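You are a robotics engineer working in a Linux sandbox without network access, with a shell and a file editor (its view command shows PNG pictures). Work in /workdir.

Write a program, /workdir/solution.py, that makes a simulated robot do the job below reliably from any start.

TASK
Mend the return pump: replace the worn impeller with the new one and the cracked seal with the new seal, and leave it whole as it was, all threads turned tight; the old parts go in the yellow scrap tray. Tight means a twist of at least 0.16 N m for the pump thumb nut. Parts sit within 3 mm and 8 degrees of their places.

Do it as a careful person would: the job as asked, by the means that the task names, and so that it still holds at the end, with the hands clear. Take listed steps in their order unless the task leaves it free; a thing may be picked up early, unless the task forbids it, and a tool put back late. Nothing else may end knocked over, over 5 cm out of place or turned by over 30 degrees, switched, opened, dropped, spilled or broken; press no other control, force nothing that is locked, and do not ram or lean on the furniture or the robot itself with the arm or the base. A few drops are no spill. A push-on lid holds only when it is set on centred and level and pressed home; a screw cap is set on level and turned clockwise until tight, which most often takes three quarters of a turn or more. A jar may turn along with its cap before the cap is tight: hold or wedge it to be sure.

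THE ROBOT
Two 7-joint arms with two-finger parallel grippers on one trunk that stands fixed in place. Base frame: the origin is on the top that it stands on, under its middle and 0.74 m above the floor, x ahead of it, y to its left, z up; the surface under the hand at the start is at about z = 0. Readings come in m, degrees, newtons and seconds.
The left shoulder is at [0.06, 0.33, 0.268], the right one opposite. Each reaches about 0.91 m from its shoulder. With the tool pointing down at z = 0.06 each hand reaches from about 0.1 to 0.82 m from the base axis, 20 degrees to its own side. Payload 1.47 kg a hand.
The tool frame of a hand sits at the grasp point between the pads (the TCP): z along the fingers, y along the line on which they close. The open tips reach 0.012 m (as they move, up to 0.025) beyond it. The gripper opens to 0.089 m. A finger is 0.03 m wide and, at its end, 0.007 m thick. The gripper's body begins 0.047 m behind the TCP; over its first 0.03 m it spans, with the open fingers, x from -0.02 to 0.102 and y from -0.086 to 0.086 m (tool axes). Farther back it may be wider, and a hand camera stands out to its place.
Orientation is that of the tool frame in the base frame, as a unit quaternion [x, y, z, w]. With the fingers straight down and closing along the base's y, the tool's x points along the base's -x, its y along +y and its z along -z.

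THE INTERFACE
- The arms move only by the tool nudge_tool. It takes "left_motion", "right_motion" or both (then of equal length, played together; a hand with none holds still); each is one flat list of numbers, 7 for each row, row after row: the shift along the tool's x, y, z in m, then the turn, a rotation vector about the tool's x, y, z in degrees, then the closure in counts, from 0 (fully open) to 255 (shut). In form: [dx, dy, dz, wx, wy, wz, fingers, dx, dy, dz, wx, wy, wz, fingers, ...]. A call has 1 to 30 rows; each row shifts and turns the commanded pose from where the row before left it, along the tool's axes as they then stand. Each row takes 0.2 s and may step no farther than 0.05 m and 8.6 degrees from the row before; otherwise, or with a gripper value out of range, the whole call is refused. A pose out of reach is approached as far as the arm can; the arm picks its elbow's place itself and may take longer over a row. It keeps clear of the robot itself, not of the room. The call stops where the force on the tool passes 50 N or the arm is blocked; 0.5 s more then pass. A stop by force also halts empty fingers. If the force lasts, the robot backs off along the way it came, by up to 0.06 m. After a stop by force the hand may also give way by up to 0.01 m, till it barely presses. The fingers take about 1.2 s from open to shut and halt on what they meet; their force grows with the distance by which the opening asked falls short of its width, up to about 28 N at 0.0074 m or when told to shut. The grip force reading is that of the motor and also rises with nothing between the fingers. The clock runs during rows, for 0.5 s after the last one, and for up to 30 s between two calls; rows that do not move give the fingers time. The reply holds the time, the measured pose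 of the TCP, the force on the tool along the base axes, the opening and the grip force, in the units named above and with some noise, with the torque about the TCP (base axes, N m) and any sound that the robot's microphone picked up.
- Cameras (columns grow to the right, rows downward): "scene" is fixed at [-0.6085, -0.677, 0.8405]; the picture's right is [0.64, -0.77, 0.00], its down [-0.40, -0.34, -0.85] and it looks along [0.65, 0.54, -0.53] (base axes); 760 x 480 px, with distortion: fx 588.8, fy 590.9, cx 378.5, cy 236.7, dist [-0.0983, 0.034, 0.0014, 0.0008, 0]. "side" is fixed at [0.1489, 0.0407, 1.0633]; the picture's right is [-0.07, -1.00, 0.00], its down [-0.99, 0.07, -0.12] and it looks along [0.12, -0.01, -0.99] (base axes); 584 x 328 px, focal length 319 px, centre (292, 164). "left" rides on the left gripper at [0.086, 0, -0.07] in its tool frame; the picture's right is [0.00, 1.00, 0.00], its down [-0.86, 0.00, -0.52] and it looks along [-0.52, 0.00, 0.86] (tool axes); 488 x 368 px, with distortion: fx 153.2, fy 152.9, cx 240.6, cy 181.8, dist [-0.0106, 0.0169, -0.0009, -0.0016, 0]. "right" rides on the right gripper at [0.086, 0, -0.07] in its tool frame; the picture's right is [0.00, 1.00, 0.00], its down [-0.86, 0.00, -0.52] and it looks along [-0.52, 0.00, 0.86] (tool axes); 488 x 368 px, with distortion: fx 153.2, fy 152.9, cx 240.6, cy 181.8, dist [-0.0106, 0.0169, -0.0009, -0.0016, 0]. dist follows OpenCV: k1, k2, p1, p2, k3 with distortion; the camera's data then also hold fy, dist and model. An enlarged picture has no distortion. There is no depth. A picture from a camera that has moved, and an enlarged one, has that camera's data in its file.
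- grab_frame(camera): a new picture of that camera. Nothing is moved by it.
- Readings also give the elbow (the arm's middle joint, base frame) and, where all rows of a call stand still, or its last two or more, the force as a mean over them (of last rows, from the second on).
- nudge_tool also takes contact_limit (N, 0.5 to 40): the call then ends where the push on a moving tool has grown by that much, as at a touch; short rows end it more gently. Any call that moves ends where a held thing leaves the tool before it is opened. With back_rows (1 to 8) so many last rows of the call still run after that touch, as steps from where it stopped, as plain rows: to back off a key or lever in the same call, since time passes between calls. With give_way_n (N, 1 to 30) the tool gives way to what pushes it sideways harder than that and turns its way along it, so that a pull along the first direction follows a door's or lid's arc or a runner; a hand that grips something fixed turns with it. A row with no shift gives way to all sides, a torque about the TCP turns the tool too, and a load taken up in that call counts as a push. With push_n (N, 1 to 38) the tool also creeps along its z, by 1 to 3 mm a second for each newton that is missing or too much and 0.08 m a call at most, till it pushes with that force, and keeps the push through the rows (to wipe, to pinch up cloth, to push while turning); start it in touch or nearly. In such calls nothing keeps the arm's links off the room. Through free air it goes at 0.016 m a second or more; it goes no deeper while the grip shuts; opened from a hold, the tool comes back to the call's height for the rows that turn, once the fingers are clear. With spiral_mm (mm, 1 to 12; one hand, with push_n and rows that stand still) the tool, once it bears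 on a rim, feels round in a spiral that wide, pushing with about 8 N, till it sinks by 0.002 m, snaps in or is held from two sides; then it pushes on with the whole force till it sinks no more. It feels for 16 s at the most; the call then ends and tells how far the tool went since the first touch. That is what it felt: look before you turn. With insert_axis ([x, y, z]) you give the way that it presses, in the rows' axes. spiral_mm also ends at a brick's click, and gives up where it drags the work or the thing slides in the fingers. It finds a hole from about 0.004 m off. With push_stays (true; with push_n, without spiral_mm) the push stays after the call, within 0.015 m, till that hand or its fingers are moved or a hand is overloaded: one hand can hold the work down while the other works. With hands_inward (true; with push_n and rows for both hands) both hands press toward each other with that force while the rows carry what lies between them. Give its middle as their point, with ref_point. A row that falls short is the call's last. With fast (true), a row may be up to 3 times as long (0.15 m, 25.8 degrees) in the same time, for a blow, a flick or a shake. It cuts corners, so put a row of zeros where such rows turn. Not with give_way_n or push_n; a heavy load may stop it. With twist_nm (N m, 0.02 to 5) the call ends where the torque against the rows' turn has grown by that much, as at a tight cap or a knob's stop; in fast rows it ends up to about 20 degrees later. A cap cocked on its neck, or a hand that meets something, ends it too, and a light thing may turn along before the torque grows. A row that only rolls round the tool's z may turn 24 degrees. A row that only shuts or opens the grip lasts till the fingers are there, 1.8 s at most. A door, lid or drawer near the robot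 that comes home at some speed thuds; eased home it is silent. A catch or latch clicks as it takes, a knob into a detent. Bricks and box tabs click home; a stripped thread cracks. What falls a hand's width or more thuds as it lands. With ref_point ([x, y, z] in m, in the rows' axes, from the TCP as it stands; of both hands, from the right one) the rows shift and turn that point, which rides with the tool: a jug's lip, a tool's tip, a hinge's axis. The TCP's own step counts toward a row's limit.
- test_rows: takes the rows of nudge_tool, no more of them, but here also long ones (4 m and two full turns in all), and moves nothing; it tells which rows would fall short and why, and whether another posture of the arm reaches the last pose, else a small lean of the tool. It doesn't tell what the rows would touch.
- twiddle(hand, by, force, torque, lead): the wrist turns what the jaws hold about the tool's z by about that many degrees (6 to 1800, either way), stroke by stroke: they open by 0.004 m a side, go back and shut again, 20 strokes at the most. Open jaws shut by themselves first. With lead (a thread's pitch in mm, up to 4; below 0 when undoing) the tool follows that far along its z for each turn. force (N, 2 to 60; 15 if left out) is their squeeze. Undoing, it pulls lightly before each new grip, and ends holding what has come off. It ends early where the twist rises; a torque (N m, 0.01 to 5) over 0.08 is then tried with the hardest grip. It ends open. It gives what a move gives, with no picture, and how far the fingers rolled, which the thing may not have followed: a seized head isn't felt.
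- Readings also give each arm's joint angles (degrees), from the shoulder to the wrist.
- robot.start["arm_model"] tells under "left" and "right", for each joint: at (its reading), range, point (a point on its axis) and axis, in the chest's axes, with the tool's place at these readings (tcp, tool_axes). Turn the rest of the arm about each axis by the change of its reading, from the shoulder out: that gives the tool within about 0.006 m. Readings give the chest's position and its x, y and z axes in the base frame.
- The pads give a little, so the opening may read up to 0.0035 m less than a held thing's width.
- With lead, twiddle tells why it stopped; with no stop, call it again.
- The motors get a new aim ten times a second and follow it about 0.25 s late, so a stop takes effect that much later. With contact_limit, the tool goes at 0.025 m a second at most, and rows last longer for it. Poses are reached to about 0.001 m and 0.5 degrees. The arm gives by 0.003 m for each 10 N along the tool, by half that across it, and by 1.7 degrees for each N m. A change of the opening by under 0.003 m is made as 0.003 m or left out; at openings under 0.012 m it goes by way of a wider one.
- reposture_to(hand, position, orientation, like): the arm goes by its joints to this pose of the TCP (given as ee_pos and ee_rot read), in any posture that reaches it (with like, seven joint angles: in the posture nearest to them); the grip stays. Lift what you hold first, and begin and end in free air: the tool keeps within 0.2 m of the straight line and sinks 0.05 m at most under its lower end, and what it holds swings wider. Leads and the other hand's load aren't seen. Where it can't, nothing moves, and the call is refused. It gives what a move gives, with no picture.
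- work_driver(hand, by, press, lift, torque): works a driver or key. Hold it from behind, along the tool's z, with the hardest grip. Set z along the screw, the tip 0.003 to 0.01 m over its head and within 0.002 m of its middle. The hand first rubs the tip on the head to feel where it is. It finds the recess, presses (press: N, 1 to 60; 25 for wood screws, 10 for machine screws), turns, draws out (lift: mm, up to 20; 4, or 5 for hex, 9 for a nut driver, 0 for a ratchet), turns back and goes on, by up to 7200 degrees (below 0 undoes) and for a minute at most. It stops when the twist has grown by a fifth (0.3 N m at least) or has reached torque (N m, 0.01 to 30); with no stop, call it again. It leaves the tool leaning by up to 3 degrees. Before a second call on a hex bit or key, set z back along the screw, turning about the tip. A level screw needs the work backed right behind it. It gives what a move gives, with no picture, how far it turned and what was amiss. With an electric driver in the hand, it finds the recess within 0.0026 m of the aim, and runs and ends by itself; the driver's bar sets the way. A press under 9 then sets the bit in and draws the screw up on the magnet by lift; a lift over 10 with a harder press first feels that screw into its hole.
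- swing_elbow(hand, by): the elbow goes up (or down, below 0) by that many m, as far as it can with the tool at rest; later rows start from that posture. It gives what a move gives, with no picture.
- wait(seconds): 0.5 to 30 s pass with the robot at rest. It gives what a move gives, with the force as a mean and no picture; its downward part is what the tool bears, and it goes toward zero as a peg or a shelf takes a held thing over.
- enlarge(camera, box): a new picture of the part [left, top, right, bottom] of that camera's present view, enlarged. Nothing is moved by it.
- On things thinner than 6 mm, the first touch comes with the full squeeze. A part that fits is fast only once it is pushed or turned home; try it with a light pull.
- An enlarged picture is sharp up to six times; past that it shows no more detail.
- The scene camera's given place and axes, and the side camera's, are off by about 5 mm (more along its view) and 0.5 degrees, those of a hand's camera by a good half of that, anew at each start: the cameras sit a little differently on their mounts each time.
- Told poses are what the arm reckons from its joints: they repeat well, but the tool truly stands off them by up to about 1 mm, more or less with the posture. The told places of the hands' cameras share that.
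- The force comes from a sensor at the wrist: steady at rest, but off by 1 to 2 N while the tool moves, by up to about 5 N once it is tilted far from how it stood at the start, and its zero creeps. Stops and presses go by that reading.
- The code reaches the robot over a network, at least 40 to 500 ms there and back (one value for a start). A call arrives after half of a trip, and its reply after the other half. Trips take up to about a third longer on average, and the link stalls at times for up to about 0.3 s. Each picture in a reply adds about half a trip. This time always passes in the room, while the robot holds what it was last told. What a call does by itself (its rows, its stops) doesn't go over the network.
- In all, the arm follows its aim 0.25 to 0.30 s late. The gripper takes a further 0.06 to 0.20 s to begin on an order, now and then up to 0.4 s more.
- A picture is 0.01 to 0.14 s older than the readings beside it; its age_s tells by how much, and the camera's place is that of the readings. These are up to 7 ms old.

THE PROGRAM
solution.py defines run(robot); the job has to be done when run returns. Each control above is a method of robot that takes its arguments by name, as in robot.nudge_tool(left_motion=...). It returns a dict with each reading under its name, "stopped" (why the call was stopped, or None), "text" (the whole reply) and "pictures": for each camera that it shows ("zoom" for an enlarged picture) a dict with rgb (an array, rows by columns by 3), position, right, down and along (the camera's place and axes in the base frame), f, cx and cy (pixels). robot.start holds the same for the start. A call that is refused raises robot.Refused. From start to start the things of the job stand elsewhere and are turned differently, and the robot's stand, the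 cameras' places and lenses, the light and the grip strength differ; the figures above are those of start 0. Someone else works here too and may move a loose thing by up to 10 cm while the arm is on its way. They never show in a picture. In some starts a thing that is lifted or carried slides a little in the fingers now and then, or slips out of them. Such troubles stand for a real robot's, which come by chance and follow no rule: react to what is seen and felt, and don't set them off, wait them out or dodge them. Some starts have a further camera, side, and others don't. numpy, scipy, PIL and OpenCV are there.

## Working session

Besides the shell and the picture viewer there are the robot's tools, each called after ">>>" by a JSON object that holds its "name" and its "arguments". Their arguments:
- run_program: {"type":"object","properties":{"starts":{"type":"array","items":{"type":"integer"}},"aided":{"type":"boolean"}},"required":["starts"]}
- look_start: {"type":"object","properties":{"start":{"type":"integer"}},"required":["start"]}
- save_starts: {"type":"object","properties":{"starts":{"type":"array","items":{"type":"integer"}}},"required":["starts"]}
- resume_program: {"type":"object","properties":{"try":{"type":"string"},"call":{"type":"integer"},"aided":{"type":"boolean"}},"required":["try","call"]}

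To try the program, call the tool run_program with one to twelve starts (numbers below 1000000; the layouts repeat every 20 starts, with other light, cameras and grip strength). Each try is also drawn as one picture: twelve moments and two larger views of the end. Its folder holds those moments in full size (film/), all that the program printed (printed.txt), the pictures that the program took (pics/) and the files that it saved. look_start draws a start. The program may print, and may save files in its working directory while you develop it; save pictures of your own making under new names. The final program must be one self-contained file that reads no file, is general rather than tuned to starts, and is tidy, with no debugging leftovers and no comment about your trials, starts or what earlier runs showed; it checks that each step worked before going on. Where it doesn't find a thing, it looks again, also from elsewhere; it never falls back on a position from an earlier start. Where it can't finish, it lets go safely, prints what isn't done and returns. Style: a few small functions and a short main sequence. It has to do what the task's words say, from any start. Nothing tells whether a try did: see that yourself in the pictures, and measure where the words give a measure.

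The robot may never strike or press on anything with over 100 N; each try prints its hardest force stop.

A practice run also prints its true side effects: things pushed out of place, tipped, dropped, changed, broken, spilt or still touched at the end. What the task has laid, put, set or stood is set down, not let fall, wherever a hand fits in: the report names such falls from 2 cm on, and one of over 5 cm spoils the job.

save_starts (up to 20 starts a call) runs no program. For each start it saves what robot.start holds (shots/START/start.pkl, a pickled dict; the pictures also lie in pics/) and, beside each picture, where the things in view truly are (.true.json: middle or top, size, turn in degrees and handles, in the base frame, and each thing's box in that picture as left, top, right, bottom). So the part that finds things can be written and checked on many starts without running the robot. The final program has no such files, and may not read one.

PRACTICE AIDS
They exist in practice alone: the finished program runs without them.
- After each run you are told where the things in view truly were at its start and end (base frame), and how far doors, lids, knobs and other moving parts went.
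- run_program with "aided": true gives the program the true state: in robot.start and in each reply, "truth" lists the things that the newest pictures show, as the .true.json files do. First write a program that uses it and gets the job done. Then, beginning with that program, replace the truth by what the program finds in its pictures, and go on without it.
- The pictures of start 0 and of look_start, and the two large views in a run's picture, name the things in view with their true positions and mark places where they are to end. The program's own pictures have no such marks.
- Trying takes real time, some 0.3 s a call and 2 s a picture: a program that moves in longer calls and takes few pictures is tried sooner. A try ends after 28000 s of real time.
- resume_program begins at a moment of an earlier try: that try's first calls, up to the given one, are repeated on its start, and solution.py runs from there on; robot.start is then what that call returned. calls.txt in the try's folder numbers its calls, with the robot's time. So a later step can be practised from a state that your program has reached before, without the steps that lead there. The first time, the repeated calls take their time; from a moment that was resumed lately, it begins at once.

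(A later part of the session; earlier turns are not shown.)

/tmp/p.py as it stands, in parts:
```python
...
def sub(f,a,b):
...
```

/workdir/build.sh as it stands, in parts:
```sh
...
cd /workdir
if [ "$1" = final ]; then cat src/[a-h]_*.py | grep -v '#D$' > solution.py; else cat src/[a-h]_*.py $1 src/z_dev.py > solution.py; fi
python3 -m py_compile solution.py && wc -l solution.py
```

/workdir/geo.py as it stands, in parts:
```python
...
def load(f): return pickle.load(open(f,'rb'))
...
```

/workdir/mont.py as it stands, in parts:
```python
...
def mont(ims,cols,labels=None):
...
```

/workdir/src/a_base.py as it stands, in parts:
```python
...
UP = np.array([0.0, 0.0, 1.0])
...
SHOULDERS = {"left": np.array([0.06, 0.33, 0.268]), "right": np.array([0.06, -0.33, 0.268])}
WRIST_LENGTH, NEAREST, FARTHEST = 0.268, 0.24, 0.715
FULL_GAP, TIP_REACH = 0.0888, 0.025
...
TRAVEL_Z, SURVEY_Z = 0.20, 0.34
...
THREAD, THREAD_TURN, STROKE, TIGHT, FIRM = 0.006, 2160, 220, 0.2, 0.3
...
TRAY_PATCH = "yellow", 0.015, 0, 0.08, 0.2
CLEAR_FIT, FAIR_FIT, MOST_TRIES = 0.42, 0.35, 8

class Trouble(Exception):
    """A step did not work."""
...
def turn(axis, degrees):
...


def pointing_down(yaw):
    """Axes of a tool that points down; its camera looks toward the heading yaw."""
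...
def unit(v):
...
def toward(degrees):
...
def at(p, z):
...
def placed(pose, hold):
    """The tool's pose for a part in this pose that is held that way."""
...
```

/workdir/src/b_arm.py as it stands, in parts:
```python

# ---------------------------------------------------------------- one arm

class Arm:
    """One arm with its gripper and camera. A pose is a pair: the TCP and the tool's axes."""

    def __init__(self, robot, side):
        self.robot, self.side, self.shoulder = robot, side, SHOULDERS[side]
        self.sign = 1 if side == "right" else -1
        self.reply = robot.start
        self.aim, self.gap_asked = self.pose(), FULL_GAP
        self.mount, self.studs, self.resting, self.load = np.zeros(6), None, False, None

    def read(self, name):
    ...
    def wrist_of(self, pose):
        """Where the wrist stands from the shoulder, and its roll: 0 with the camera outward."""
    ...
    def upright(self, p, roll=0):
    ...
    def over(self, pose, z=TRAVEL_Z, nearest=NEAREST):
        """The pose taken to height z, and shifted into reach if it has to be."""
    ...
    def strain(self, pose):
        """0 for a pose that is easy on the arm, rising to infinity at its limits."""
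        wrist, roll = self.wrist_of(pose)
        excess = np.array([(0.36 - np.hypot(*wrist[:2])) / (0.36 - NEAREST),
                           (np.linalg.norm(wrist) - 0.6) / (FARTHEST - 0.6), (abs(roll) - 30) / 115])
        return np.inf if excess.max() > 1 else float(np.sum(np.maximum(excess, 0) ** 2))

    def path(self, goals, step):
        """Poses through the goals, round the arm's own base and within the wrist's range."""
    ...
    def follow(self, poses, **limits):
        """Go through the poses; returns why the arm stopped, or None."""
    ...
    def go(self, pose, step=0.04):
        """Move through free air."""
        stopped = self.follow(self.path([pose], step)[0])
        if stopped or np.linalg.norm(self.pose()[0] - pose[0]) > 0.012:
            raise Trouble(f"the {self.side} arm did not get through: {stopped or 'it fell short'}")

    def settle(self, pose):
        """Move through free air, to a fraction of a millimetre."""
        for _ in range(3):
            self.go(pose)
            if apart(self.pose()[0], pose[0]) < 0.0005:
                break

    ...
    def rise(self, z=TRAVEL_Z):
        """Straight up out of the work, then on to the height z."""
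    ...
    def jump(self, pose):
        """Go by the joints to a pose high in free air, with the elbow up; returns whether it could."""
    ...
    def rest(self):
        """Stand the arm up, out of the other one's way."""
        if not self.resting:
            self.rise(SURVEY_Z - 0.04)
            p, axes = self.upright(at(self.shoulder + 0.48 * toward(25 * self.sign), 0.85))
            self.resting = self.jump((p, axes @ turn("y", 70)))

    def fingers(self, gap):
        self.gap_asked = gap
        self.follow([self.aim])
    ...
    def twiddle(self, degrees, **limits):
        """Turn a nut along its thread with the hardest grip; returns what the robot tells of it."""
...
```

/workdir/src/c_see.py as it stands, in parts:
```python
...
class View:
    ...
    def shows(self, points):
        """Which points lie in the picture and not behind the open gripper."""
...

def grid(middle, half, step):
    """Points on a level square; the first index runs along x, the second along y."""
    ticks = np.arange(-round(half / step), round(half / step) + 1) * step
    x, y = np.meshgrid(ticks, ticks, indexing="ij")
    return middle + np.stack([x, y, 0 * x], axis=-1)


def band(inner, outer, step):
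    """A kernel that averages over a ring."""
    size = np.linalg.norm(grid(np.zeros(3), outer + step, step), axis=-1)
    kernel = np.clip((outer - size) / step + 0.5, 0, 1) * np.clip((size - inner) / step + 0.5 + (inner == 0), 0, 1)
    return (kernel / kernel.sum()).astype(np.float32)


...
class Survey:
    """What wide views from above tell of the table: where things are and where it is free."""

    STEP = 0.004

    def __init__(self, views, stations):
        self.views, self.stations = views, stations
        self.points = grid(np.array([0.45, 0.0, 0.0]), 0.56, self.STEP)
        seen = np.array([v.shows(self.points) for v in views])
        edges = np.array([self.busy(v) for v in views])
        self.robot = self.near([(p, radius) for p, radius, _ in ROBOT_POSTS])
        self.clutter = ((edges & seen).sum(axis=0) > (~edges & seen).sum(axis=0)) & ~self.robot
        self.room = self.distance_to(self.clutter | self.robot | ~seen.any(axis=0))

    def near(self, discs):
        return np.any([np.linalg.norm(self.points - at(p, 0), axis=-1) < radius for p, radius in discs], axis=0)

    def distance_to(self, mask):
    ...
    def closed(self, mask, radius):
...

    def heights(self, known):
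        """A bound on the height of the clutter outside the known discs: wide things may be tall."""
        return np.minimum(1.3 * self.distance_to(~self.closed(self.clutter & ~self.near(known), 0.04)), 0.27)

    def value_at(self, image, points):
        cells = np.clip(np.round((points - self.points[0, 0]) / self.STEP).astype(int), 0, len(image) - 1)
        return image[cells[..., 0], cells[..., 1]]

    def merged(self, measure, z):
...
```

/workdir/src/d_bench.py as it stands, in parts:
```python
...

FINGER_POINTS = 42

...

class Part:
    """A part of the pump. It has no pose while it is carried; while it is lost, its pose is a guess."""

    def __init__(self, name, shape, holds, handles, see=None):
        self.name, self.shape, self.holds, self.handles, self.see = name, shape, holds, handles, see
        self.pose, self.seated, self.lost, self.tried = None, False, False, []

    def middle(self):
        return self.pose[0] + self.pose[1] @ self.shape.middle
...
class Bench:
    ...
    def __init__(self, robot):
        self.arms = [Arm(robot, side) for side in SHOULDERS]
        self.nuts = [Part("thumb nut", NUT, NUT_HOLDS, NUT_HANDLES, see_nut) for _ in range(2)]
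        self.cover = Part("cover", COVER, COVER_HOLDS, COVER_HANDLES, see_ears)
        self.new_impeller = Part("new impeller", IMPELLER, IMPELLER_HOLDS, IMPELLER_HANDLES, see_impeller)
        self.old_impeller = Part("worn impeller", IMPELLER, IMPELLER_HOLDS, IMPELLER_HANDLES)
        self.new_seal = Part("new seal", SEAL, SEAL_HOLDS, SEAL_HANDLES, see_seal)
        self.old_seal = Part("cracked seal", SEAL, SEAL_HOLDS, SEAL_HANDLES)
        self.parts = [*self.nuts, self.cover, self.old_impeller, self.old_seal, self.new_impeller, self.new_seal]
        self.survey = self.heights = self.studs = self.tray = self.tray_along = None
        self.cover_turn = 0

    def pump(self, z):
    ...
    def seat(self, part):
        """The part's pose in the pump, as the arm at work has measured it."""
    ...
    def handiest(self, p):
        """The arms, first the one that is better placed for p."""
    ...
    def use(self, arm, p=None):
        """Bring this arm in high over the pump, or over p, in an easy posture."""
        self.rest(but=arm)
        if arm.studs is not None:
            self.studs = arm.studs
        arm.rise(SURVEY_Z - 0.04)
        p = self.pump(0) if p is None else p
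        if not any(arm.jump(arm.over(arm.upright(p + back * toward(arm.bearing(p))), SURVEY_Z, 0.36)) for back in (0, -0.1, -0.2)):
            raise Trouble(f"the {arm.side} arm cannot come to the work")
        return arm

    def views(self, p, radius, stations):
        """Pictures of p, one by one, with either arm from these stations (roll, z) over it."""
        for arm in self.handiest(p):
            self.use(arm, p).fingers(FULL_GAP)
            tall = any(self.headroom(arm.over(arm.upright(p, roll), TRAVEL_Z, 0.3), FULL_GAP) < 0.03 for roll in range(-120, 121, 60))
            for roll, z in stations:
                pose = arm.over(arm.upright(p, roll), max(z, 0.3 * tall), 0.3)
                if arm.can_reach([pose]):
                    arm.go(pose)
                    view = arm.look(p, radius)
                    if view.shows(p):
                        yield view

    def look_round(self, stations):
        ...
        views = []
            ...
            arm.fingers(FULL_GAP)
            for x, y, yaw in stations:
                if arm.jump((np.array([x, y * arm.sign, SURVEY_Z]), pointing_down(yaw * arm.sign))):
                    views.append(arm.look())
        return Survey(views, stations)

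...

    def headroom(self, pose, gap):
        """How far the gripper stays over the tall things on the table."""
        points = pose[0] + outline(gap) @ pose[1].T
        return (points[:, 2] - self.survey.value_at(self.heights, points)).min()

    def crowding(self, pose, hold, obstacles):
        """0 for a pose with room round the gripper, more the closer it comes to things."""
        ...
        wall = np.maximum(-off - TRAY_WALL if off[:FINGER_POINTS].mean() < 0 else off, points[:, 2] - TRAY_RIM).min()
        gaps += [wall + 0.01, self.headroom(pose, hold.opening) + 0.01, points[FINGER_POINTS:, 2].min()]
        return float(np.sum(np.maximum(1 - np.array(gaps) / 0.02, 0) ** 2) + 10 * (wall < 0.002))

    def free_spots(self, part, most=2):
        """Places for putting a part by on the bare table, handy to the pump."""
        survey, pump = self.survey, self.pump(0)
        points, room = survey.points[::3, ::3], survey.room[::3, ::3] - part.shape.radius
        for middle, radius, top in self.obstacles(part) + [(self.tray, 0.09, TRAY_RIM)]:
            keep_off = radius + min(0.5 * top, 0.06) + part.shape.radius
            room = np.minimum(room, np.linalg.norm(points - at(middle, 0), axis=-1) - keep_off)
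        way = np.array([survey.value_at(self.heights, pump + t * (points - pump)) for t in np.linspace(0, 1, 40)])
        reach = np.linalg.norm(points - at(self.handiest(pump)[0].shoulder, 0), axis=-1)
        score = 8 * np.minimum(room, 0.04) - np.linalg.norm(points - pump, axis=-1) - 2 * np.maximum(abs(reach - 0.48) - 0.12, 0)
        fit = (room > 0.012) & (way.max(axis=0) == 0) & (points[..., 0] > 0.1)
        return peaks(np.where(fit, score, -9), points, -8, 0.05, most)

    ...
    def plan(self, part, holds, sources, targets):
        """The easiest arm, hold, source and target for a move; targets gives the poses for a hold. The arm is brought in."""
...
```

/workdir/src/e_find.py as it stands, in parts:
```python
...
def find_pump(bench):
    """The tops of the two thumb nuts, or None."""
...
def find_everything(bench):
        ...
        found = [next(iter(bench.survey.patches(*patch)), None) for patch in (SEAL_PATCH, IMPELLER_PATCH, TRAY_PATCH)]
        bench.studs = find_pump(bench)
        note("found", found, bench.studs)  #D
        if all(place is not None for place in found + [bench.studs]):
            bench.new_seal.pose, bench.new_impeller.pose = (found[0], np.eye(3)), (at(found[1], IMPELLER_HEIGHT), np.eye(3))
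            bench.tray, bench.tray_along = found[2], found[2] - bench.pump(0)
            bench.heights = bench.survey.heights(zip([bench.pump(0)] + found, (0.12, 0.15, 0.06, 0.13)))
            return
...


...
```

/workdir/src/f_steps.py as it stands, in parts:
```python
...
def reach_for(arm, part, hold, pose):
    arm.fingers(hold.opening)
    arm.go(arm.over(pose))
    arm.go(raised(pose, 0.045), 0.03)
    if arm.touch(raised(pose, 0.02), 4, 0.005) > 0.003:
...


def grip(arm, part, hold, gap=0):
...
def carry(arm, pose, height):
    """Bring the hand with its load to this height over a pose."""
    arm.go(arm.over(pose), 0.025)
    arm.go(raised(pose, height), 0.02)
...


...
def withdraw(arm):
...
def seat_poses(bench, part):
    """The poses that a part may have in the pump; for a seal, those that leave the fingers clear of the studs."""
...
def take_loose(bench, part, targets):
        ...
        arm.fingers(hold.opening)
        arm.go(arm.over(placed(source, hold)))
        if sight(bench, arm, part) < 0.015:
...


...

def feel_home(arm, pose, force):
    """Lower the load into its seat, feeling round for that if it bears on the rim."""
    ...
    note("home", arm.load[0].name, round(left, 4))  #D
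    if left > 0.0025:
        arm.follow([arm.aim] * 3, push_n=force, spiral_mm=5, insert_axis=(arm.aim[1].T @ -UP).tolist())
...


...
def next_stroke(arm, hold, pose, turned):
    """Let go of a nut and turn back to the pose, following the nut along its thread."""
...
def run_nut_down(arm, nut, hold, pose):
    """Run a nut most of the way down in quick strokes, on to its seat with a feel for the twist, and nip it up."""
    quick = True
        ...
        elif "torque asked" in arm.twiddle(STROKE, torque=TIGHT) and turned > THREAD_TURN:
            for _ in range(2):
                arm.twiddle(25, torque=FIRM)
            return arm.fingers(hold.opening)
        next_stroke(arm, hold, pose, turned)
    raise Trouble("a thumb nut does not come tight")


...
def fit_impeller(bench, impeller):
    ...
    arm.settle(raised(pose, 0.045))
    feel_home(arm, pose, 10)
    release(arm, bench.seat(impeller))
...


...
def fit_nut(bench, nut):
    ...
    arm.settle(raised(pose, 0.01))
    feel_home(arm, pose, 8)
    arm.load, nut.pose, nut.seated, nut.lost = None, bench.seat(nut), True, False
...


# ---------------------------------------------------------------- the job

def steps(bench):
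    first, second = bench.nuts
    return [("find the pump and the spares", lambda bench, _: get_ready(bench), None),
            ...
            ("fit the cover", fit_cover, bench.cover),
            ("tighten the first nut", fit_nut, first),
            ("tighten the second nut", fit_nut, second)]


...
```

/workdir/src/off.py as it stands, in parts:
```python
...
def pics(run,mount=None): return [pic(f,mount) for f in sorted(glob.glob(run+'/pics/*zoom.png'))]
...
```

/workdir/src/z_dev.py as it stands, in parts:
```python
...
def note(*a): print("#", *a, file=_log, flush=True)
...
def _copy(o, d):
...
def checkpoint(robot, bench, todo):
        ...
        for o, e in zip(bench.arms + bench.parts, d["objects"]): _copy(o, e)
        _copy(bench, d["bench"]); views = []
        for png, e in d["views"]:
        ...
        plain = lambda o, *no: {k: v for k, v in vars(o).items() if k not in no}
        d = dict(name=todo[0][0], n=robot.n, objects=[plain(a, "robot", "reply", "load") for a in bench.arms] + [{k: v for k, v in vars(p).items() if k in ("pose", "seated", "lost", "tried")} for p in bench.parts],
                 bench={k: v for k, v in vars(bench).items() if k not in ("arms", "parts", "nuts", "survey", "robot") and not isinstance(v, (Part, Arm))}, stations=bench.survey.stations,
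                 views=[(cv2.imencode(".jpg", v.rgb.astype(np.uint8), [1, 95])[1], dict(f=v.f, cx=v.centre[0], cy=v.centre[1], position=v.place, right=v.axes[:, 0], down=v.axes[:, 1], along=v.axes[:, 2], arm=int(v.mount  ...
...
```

```bash
cd /workdir; ls -d runs/036* runs/032*; python3 - <<'E'
import json,glob
d=json.load(open(glob.glob('/workdir/shots/17/pics/*scene*.true.json')[0]))
for t in d['things']: print(t)
E
cat > src/o_heights.py <<'E'
exec(open('/workdir/src/off.py').read())
ims=[];lab=[]
for run in sys.argv[1:]:
    s=int(run.split('start')[1]); V=pics(run)[:4]; S=Survey(V,None)
    th={t['name']:t for f in glob.glob(f'/workdir/shots/{s%20}/pics/*.true.json') for t in json.load(open(f))['things']}
    c=lambda n:np.array(th[n].get('centre',th[n].get('top')))
    known=list(zip([c('pump cover'),c('new seal'),c('new impeller'),c('svc scrap')],(0.12,0.15,0.06,0.13)))
    H=S.heights(known)
    im=np.zeros(H.shape+(3,),np.uint8); im[...,2]=S.clutter*110; im[...,1]=H/0.27*255; im[...,0]=~np.any([v.shows(S.points) for v in V],axis=0)*120
    L=th['pump leaflet']; R=turn('z',L['yaw']); sz=L['size']
    q=np.array([c('pump leaflet')+R@[a*sz[0]/2,b*sz[1]/2,0] for a,b in ((1,1),(1,-1),(-1,-1),(-1,1))])
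    px=((q-S.points[0,0])/S.STEP)[:,[1,0]].astype(np.int32); cv2.polylines(im,[px],True,(255,255,255),1)
    ims.append(im[::-1,::-1]); lab.append(s)
cv2.imwrite('/workdir/v/h.png',mont(ims,5,lab))
E
python3 src/o_heights.py runs/036* runs/032_start{0,1,2,3,4,5,6,7,8,9,10,12,13} 2>&1 | tail -3
```

```text
runs/032_start0
runs/032_start1
runs/032_start10
runs/032_start12
runs/032_start13
runs/032_start15
runs/032_start19
runs/032_start3
runs/032_start5
runs/032_start8
runs/036_start11
runs/036_start14
runs/036_start16
runs/036_start17
runs/036_start18
runs/036_start19
runs/036_start2
runs/036_start3
runs/036_start6
runs/036_start7
runs/036_start9
{'name': 'new seal', 'centre': [0.144, -0.224, 0.02], 'size': [0.054, 0.054, 0.005], 'yaw': -101.0, 'tilt': 0, 'foot_top_z': [0.017, 0.022], 'box': [487, 343, 517, 371]}
{'name': 'new impeller', 'centre': [0.347, -0.237, 0.026], 'size': [0.038, 0.038, 0.052], 'yaw': -84.0, 'tilt': 0, 'foot_top_z': [0.0, 0.052], 'box': [528, 257, 549, 284]}
{'name': 'pump cover', 'centre': [0.147, 0.07, 0.108], 'size': [0.114, 0.084, 0.05], 'yaw': -90.0, 'tilt': 0, 'foot_top_z': [0.083, 0.133], 'box': [328, 252, 385, 298]}
{'name': 'pump thumb nut', 'centre': [0.16, 0.118, 0.118], 'size': [0.025, 0.024, 0.017], 'yaw': -90.0, 'tilt': 0, 'foot_top_z': [0.109, 0.126], 'box': [325, 246, 340, 261]}
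{'name': 'pump thumb nut', 'centre': [0.16, 0.022, 0.118], 'size': [0.025, 0.024, 0.017], 'yaw': -90.0, 'tilt': 0, 'foot_top_z': [0.109, 0.126], 'box': [373, 264, 388, 278]}
{'name': 'svc scrap', 'top': [0.217, 0.325, 0.004], 'size': [0.154, 0.094], 'yaw': -73.0}
{'name': 'pump leaflet', 'centre': [0.487, 0.09, 0.133], 'size': [0.42, 0.193, 0.265], 'yaw': -106.0, 'tilt': 0, 'foot_top_z': [0.0, 0.265], 'box': [319, 46, 526, 258]}
{'name': 'yellow scrap tray', 'centre': [0.217, 0.325, 0.015], 'size': [0.16, 0.1, 0.03], 'yaw': -73.0, 'tilt': 0, 'foot_top_z': [0.0, 0.03], 'box': [224, 212, 304, 254]}
{'name': 'spares board', 'centre': [0.151, -0.185, 0.016], 'size': [0.17, 0.09, 0.032], 'yaw': -101.0, 'tilt': 0, 'foot_top_z': [0.0, 0.032], 'box': [429, 308, 530, 394]}
                                                     ~~~~~~^^^^^^^^
  File "<string>", line 237, in __init__
TypeError: ufunc 'bitwise_and' not supported for the input types, and the inputs could not be safely coerced to any supported types according to the casting rule ''safe''
```

```bash
cd /workdir; python3 src/o_heights.py runs/036* runs/032_start{0,1,5,8,10,12,13,15,19} 2>&1 | tail -3; ls runs/036_start17/pics | head -8
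```

```text
000_left.json
000_left.png
000_right.json
000_right.png
000_scene.json
000_scene.png
000_side.json
000_side.png
```

View /workdir/v/h.png

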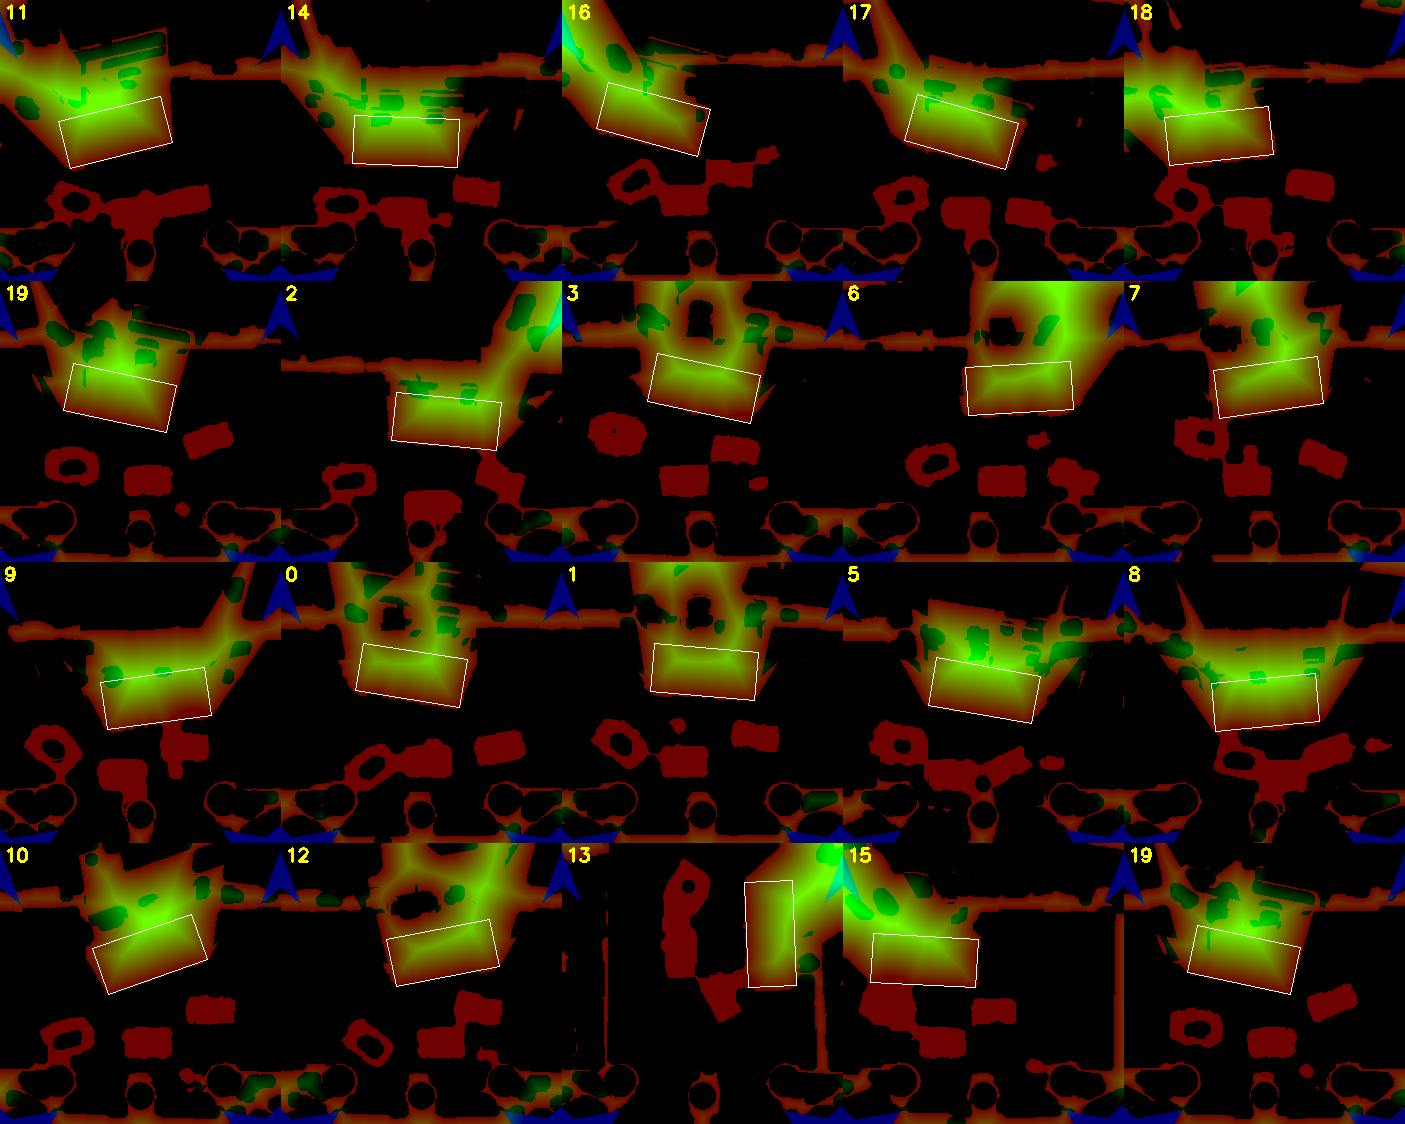

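```bash
cd /workdir; cp -r src old/src_036; cat > /tmp/e.py <<'E'
exec(open('/tmp/p.py').read())
A,B,C,D,E_,F='src/a_base.py src/b_arm.py src/c_see.py src/d_bench.py src/e_find.py src/f_steps.py'.split()
sub(C,'''    def heights(self, known):
        """A bound on the height of the clutter outside the known discs: wide things may be tall."""
        return np.minimum(1.3 * self.distance_to(~self.closed(self.clutter & ~self.near(known), 0.04)), 0.27)

    def value_at(self, image, points):
        cells = np.clip(np.round((points - self.points[0, 0]) / self.STEP).astype(int), 0, len(image) - 1)
        return image[cells[..., 0], cells[..., 1]]
''','''    def heights(self, known):
        """A bound on the height of the clutter outside the known discs: wide things may rise steeply from their near side."""
        wide = ~self.closed(~self.closed(self.clutter & ~self.near(known), 0.04), 0.045)
        inward = unit(at(known[0][0], 0) - self.points)
        depth = np.mean([on_map(wide, self.points + way * inward) for way in np.linspace(0, 0.11, 12)], axis=0)
        return cv2.dilate(TALLEST * depth * wide, np.ones((7, 7)))
''')
sub(C,'''    STEP = 0.004

    def __init__(self, views, stations):
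        self.views, self.stations = views, stations
        self.points = grid(np.array([0.45, 0.0, 0.0]), 0.56, self.STEP)
''','''    def __init__(self, views, stations):
        self.views, self.stations = views, stations
''')
s=open(C).read().replace('self.STEP','MAP_STEP').replace('self.points','MAP')
a=s.index('def grid('); b=s.index('def band(')
g=s[a:b]; s=s[:a]+s[b:]; open(C,'w').write(s)
open(A,'a').write('\n\n'+g.rstrip()+'''


MAP = grid(np.array([0.45, 0.0, 0.0]), 0.56, MAP_STEP)


def on_map(image, points):
    """What a map of the table holds under these points."""
    cells = np.clip(np.round((points - MAP[0, 0]) / MAP_STEP).astype(int), 0, len(image) - 1)
    return image[cells[..., 0], cells[..., 1]]
''')
sub(A,'''CLEAR_FIT, FAIR''','''MAP_STEP, TALLEST = 0.004, 0.27
CLEAR_FIT, FAIR''')
sub('src/o_heights.py','S.points[0,0])/S.STEP','MAP[0,0])/MAP_STEP')
sub('src/o_heights.py','v.shows(S.points)','v.shows(MAP)')
E
python3 /tmp/e.py; python3 src/o_heights.py runs/036* runs/032_start{0,1,5,8,10,12,13,15,19} 2>&1 | tail -3; python3 -c "
import cv2; i=cv2.imread('v/h.png'); cv2.imwrite('v/h.png',cv2.resize(i,None,fx=.75,fy=.75,interpolation=cv2.INTER_AREA))"
```

```text
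(no output)
```

View /workdir/v/h.png

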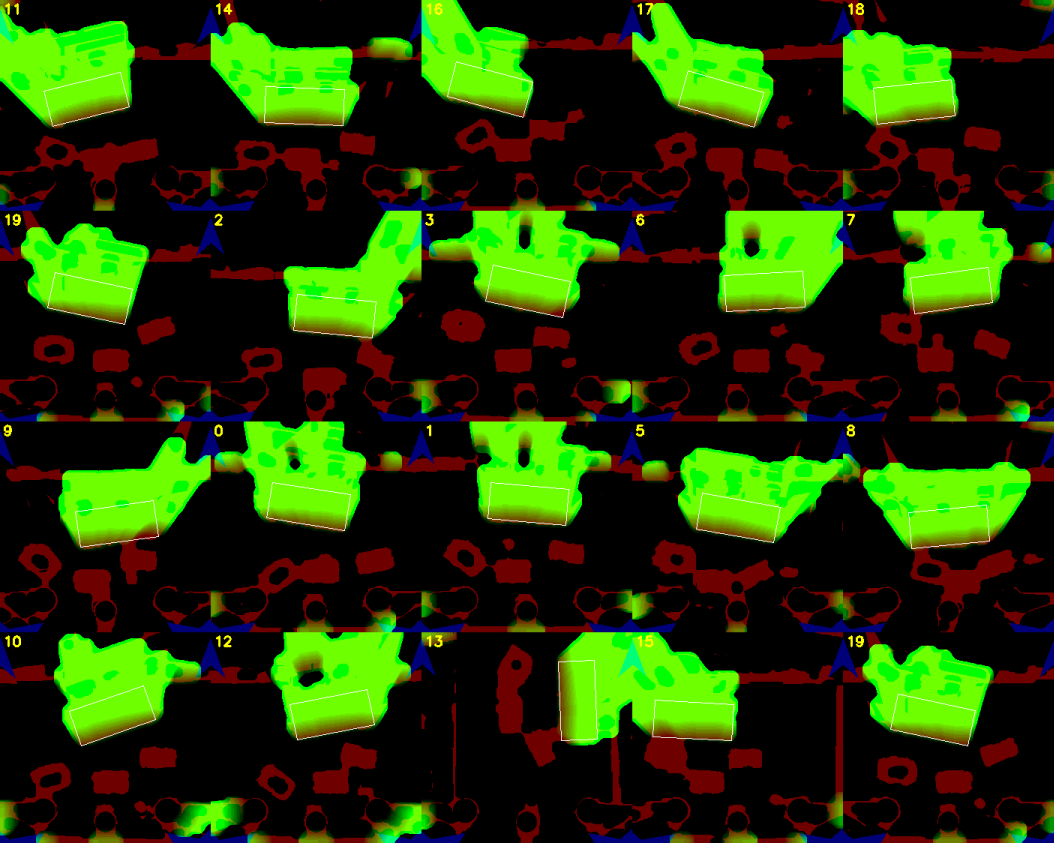

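```bash
cd /workdir; cat > /tmp/e.py <<'E'
exec(open('/tmp/p.py').read())
A,B,C,D,E_,F='src/a_base.py src/b_arm.py src/c_see.py src/d_bench.py src/e_find.py src/f_steps.py'.split()
s=open(D).read(); a=s.index('FINGER_POINTS = 42'); b=s.index('class Part:'); open(D,'w').write(s[:a]+s[b:])
sub(B,'''# ---------------------------------------------------------------- one arm

''','''# ---------------------------------------------------------------- the arms

FINGER_POINTS = 42


@cache
def outline(gap):
    """Points on the outside of the fingers, then of the gripper's body and the wrist, in the tool's axes."""
    profile = (0, 0.025), (0.007, 0.025), (0, 0.012), (0.013, 0.012), (0, -0.005), (0.016, -0.005), (0.035, -0.03)
    fingers = [(x, side * (gap / 2 + thick), z) for x in (-0.015, 0, 0.015) for side in (-1, 1) for thick, z in profile]
    body = [(x, y, -0.047) for x in np.linspace(-0.03, 0.11, 8) for y in np.linspace(-0.07, 0.07, 7)]
    wrist = [radius * toward(angle) - z * UP for angle in range(0, 360, 45)
             for z, radius in ((0.1, 0.05), (0.18, 0.06), (WRIST_LENGTH, 0.085))]
    return np.array(fingers + body + wrist)


class Room:
    """Where the hands are free to move: round the zone of the job, over the tall things on the table."""

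    def __init__(self):
        self.zone, self.heights = np.array([[-1, -0.2], [0.45, 0.2]]), np.zeros(MAP.shape[:2])

    def take_in(self, p, radius):
        self.zone = np.array([np.minimum(self.zone[0], p[:2] - radius), np.maximum(self.zone[1], p[:2] + radius)])

    def nearest(self, p):
        return np.r_[np.clip(p[:2], *self.zone), p[2]]

    def clearance(self, pose, gap=FULL_GAP):
        """How far the hand stays from the tall things and from where a wall may be."""
        points = pose[0] + outline(gap) @ pose[1].T
        beyond = abs(points[:, :2] - np.clip(points[:, :2], *self.zone)).max()
        return min((points[:, 2] - on_map(self.heights, points)).min(), 0.2 - beyond)


''')
sub(B,'''    def __init__(self, robot, side):
        self.robot, self.side, self.shoulder = robot, side, SHOULDERS[side]''','''    def __init__(self, robot, side, room):
        self.robot, self.side, self.shoulder, self.room = robot, side, SHOULDERS[side], room''')
sub(B,'''        """Move through free air."""
        stopped = self.follow(self.path([pose], step)[0])
''','''        """Move through free air; slowly and by feel where that is in doubt."""
        poses = self.path([pose], step)[0]
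        stopped = self.follow(poses, **{"contact_limit": 12} if min(map(self.room.clearance, poses)) < 0 else {})
''')
sub(B,'''    def settle(self, pose):''','''    def travel(self, pose, step=0.04):
        """Move across the table; where the straight way is tight, high up and within the zone of the job."""
        clear = [self.room.clearance(on_way) for on_way in [self.aim] + self.path([pose], 0.02)[0]]
        if min(clear) < min(clear[0], clear[-1], 0.025) - 0.005:
            for p, axes in (self.aim, pose):
                self.go(self.over((self.room.nearest(p), axes), SURVEY_Z), step)
        self.go(pose, step)

    def settle(self, pose):''')
sub(B,'''        wrist, roll = self.wrist_of(pose)
        try:
''','''        self.rise(SURVEY_Z - 0.04)
        if self.room.clearance(self.aim) < 0.02 and not self.resting:
            self.go(self.over((self.room.nearest(self.aim[0]), self.aim[1]), SURVEY_Z))
        wrist, roll = self.wrist_of(pose)
        try:
''')
sub(B,'''            self.rise(SURVEY_Z - 0.04)
            p, axes = self.upright''','''            p, axes = self.upright''')
sub(D,'''        self.arms = [Arm(robot, side) for side in SHOULDERS]''','''        self.room = Room()
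        self.arms = [Arm(robot, side, self.room) for side in SHOULDERS]''')
sub(D,'self.survey = self.heights = self.studs','self.survey = self.studs')
sub(D,'''        arm.rise(SURVEY_Z - 0.04)
        p = self.pump(0) if p is None else p
''','''        p = self.room.nearest(self.pump(0) if p is None else p)
''')
sub(D,'''        for arm in self.handiest(p):
            self.use(arm, p).fingers(FULL_GAP)
            tall = any(self.headroom(arm.over(arm.upright(p, roll), TRAVEL_Z, 0.3), FULL_GAP) < 0.03 for roll in range(-120, 121, 60))
            for roll, z in stations:
                pose = arm.over(arm.upright(p, roll), max(z, 0.3 * tall), 0.3)
''','''        near = self.room.nearest(p)
        for arm in self.handiest(p):
            self.use(arm, p).fingers(FULL_GAP)
            tight = min(self.room.clearance(arm.over(arm.upright(near, roll), TRAVEL_Z, 0.3)) for roll in range(-120, 121, 30))
            for roll, z in stations:
                pose = arm.over(arm.upright(near, roll), max(z, 0.31 * (tight < 0.02)), 0.3)
''')
sub(D,'''            arm.rise(SURVEY_Z - 0.04)
            arm.fingers(FULL_GAP)
            for x, y, yaw in stations:
                if arm.jump((np.array([x, y * arm.sign, SURVEY_Z]), pointing_down(yaw * arm.sign))):
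''','''            for x, y, yaw in stations:
                if arm.jump((np.array([x, y * arm.sign, SURVEY_Z]), pointing_down(yaw * arm.sign))):
                    arm.fingers(FULL_GAP)
''')
sub(D,'''    def headroom(self, pose, gap):
        """How far the gripper stays over the tall things on the table."""
        points = pose[0] + outline(gap) @ pose[1].T
        return (points[:, 2] - self.survey.value_at(self.heights, points)).min()

''','')
sub(D,'self.headroom(pose, hold.opening) + 0.01','self.room.clearance(pose, hold.opening) + 0.01')
sub(D,'''        survey, pump = self.survey, self.pump(0)
        points, room = survey.points[::3, ::3], survey.room[::3, ::3] - part.shape.radius
''','''        pump, points, space = self.pump(0), MAP[::3, ::3], self.survey.space[::3, ::3] - part.shape.radius
''')
sub(D,'room = np.minimum(room, np.linalg','space = np.minimum(space, np.linalg')
sub(D,'survey.value_at(self.heights, pump','on_map(self.room.heights, pump')
sub(D,'np.minimum(room, 0.04)','np.minimum(space, 0.04)')
sub(D,'(room > 0.012)','(space > 0.012)')
sub(C,'self.room = self.distance_to','self.space = self.distance_to')
sub(E_,'''        bench.studs = find_pump(bench)
        note("found", found, bench.studs)  #D
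        if all(place is not None for place in found + [bench.studs]):
''','''        if any(place is None for place in found):
            continue
        for place in found:
            bench.room.take_in(place, 0.02)
        bench.studs = find_pump(bench)
        note("found", found, bench.studs)  #D
        if bench.studs is not None:
            bench.room.take_in(bench.pump(0), 0.17)
''')
sub(E_,'bench.heights = bench.survey.heights(zip([bench.pump(0)] + found, (0.12, 0.15, 0.06, 0.13)))','bench.room.heights = bench.survey.heights(list(zip([bench.pump(0)] + found, (0.12, 0.15, 0.06, 0.13))))')
sub(F,'''    arm.go(arm.over(pose))
''','''    arm.travel(arm.over(pose))
''')
sub(F,'arm.go(arm.over(pose), 0.025)','arm.travel(arm.over(pose), 0.025)')
sub(F,'arm.go(arm.over(placed(source, hold)))','arm.travel(arm.over(placed(source, hold)))')
# feel_home slack
sub(F,'def feel_home(arm, pose, force):','def feel_home(arm, pose, force, slack):')
s=open(F).read().replace('if left > 0.0025:','if left > slack:').replace('feel_home(arm, pose, 10)','feel_home(arm, pose, 10, 0.008)').replace('feel_home(arm, pose, 8)','feel_home(arm, pose, 8, 0.0025)'); open(F,'w').write(s)
# nip
sub(F,'''            for _ in range(2):
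                arm.twiddle(25, torque=FIRM)
            return arm.fingers(hold.opening)
        next_stroke(arm, hold, pose, turned)
    raise Trouble("a thumb nut does not come tight")
''','''            return arm.fingers(hold.opening)
        next_stroke(arm, hold, pose, turned)
    raise Trouble("a thumb nut does not come tight")
''')
sub(F,'''    """Run a nut most of the way down in quick strokes, on to its seat with a feel for the twist, and nip it up."""''','''    """Run a nut most of the way down in quick strokes, then on to its seat with a feel for the twist."""''')
sub(F,'''

# ---------------------------------------------------------------- the job
''','''

def nip_up(bench, nut):
    """Give a seated nut its full twist. That eases the other nut, so they take turns."""
    arm, hold, _, _ = bench.plan(nut, nut.holds, seat_poses(bench, nut), lambda _: seat_poses(bench, nut))
    pose = arm.upright(bench.seat(nut)[0] + hold.tcp)
    reach_for(arm, nut, hold, pose)
    grip(arm, nut, hold)
    reports = [arm.twiddle(45, torque=FIRM) for _ in range(2)]
    note("nip", [r.split("\\n")[-1][:200] for r in reports])  #D
    arm.fingers(hold.opening)
    withdraw(arm)
    nut.tried = []


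# ---------------------------------------------------------------- the job
''')
sub(F,'''            ("tighten the first nut", fit_nut, first),
            ("tighten the second nut", fit_nut, second)]''','''            ("screw the first nut on", fit_nut, first),
            ("screw the second nut on", fit_nut, second),
            *[("tighten the first nut", nip_up, first), ("tighten the second nut", nip_up, second)] * 2]''')
Z='src/z_dev.py'
sub(Z,'''        _copy(bench, d["bench"]); views = []''','''        _copy(bench, d["bench"]); _copy(bench.room, d["room"]); views = []''')
sub(Z,'plain(a, "robot", "reply", "load")','plain(a, "robot", "reply", "load", "room")')
sub(Z,'"survey", "robot")','"survey", "robot", "room")')
sub(Z,'stations=bench.survey.stations,','stations=bench.survey.stations, room=dict(zone=bench.room.zone, heights=bench.room.heights.astype(np.float16)),')
E
python3 /tmp/e.py; grep -n "value_at\|headroom\|\.points\|\.STEP" src/[a-h]_*.py; ./build.sh src/t_torque.py; grep -n "twi" runs/036_start2/log.txt | tail -22 | cut -c1-420
```

```text
1558 solution.py
766:566 nud l t 987.2 [0.1102, -0.0776, 0.1435] F [0.0, -0.3, 0.3] gap 0.024 28.2 q [62, -5, 21, 137, 2, 48, -112] {'twist_nm': 0.1} 
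771:571 nud l t 996.8 [0.1096, -0.0775, 0.1428] F [-2.6, 0.9, 0.0] gap 0.024 28.0 q [64, -5, 18, 137, 2, 48, -112] {'twist_nm': 0.1} 
777:576 nud l t 1006.6 [0.1096, -0.0775, 0.1422] F [-2.1, 1.2, 0.0] gap 0.0244 27.9 q [60, -4, 23, 137, 2, 48, -112] {'twist_nm': 0.1} 
782:581 nud l t 1016.5 [0.1101, -0.0777, 0.1411] F [-1.6, 4.1, 0.2] gap 0.0248 27.9 q [56, -4, 26, 137, 3, 48, -112] {'twist_nm': 0.1} 
788:586 nud l t 1025.9 [0.1097, -0.0774, 0.1412] F [-2.0, 0.3, 0.2] gap 0.0248 28.5 q [54, -5, 29, 137, 3, 48, -113] {'twist_nm': 0.1} 
796:592 nud l t 1037.0 [0.1101, -0.0774, 0.1401] F [-2.5, 3.1, 0.2] gap 0.0248 27.4 q [57, -5, 26, 137, 3, 47, -113] {'twist_nm': 0.1} 
802:598 twi l t 1053.9 [0.1099, -0.0781, 0.1411] F [0.6, -2.0, 1.4] gap 0.0376 0.1 q [55, -5, 28, 137, 3, 47, -112] {'by': 220, 'force': 60, 'lead': 1.0, 'torque': 0.2} ['fingers rolled: 220.0', 'strokes: 2']
810:605 twi l t 1080.0 [0.11, -0.0775, 0.1392] F [0.2, 0.6, 0.3] gap 0.0368 0.1 q [48, -5, 35, 137, 4, 47, -20] {'by': 220, 'force': 60, 'lead': 1.0, 'torque': 0.2} ['fingers rolled: 176.0', 'strokes: 3', 'stopped: the twist at the wrist rose to the torque asked for']
811:606 twi l t 1094.9 [0.11, -0.0776, 0.1391] F [0.5, 1.0, 0.3] gap 0.038 0.0 q [49, -5, 34, 137, 4, 47, -47] {'by': 25, 'force': 60, 'lead': 1.0, 'torque': 0.3} ['fingers rolled: 14.0', 'strokes: 2', 'stopped: the twist at the wrist rose to the torque asked for']
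812:607 twi l t 1109.1 [0.1102, -0.0773, 0.1389] F [0.1, 0.9, 0.4] gap 0.036 0.0 q [49, -5, 34, 137, 4, 47, -48] {'by': 25, 'force': 60, 'lead': 1.0, 'torque': 0.3} ['fingers rolled: 1.0', 'strokes: 2', 'stopped: the twist at the wrist rose to the torque asked for']
831:623 twi l t 1134.8 [0.1098, 0.0187, 0.1404] F [0.4, 0.7, 0.3] gap 0.0372 0.0 q [60, -25, 22, 155, 12, 49, 51] {'by': -60, 'force': 60, 'lead': -1.0, 'torque': 1.0} ['fingers rolled: -60.0', 'strokes: 1']
836:628 twi l t 1155.8 [0.1099, 0.0182, 0.1393] F [0.3, 0.6, 0.3] gap 0.0372 0.0 q [71, -23, 10, 155, 5, 48, -21] {'by': 90, 'force': 60, 'lead': 1.0, 'torque': 0.1} ['fingers rolled: 38.0', 'strokes: 2', 'stopped: the twist at the wrist rose to the torque asked for']
842:634 twi l t 1176.1 [0.1099, 0.018, 0.1394] F [0.4, 0.8, 0.5] gap 0.038 0.1 q [72, -23, 9, 155, 4, 48, -32] {'by': 30, 'force': 60, 'lead': 1.0, 'torque': 0.16} ['fingers rolled: 11.0', 'strokes: 2', 'stopped: the twist at the wrist rose to the torque asked for']
846:638 twi l t 1193.1 [0.1101, 0.0178, 0.1397] F [0.3, 0.4, 0.5] gap 0.0372 0.2 q [66, -24, 15, 155, 8, 48, -6] {'by': 30, 'force': 60, 'lead': 1.0, 'torque': 0.16} ['fingers rolled: 0.0', 'strokes: 2', 'stopped: the twist at the wrist rose to the torque asked for']
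850:642 twi l t 1209.9 [0.1101, 0.0177, 0.1396] F [0.1, 0.8, 0.4] gap 0.036 0.2 q [66, -24, 15, 155, 8, 48, -8] {'by': 30, 'force': 60, 'lead': 1.0, 'torque': 0.22} ['fingers rolled: 0.0', 'strokes: 2', 'stopped: the twist at the wrist rose to the torque asked for']
854:646 twi l t 1226.9 [0.1102, 0.0172, 0.1394] F [0.5, 0.7, 0.4] gap 0.036 0.0 q [66, -24, 15, 155, 8, 48, -9] {'by': 30, 'force': 60, 'lead': 1.0, 'torque': 0.3} ['fingers rolled: 1.0', 'strokes: 2', 'stopped: the twist at the wrist rose to the torque asked for']
873:662 twi l t 1253.0 [0.1102, -0.0779, 0.1393] F [0.7, 0.9, 0.4] gap 0.0372 0.0 q [73, -4, 10, 137, 1, 47, 58] {'by': -60, 'force': 60, 'lead': -1.0, 'torque': 1.0} ['fingers rolled: -60.0', 'strokes: 1']
879:668 twi l t 1273.1 [0.1101, -0.0773, 0.139] F [0.6, 0.7, 0.5] gap 0.038 0.1 q [74, -4, 9, 138, 1, 46, -7] {'by': 90, 'force': 60, 'lead': 1.0, 'torque': 0.1} ['fingers rolled: 2.0', 'strokes: 2', 'stopped: the twist at the wrist rose to the torque asked for']
883:672 twi l t 1290.4 [0.11, -0.0781, 0.14] F [0.4, 0.9, 0.5] gap 0.0376 0.0 q [73, -4, 10, 137, 1, 47, -13] {'by': 30, 'force': 60, 'lead': 1.0, 'torque': 0.16} ['fingers rolled: 10.0', 'strokes: 2', 'stopped: the twist at the wrist rose to the torque asked for']
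888:677 twi l t 1307.8 [0.1103, -0.078, 0.1393] F [0.4, 0.9, 0.4] gap 0.036 0.1 q [72, -4, 11, 137, 1, 47, -2] {'by': 30, 'force': 60, 'lead': 1.0, 'torque': 0.16} ['fingers rolled: 0.0', 'strokes: 2', 'stopped: the twist at the wrist rose to the torque asked for']
892:681 twi l t 1324.5 [0.1101, -0.0782, 0.1391] F [0.2, 1.0, 0.2] gap 0.036 0.0 q [71, -4, 12, 137, 1, 47, -6] {'by': 30, 'force': 60, 'lead': 1.0, 'torque': 0.22} ['fingers rolled: 1.0', 'strokes: 2', 'stopped: the twist at the wrist rose to the torque asked for']
896:685 twi l t 1340.8 [0.1101, -0.0784, 0.1399] F [0.0, 1.0, 0.1] gap 0.0372 0.0 q [70, -4, 13, 137, 1, 47, -10] {'by': 30, 'force': 60, 'lead': 1.0, 'torque': 0.3} ['fingers rolled: 2.0', 'strokes: 2', 'stopped: the twist at the wrist rose to the torque asked for']
```

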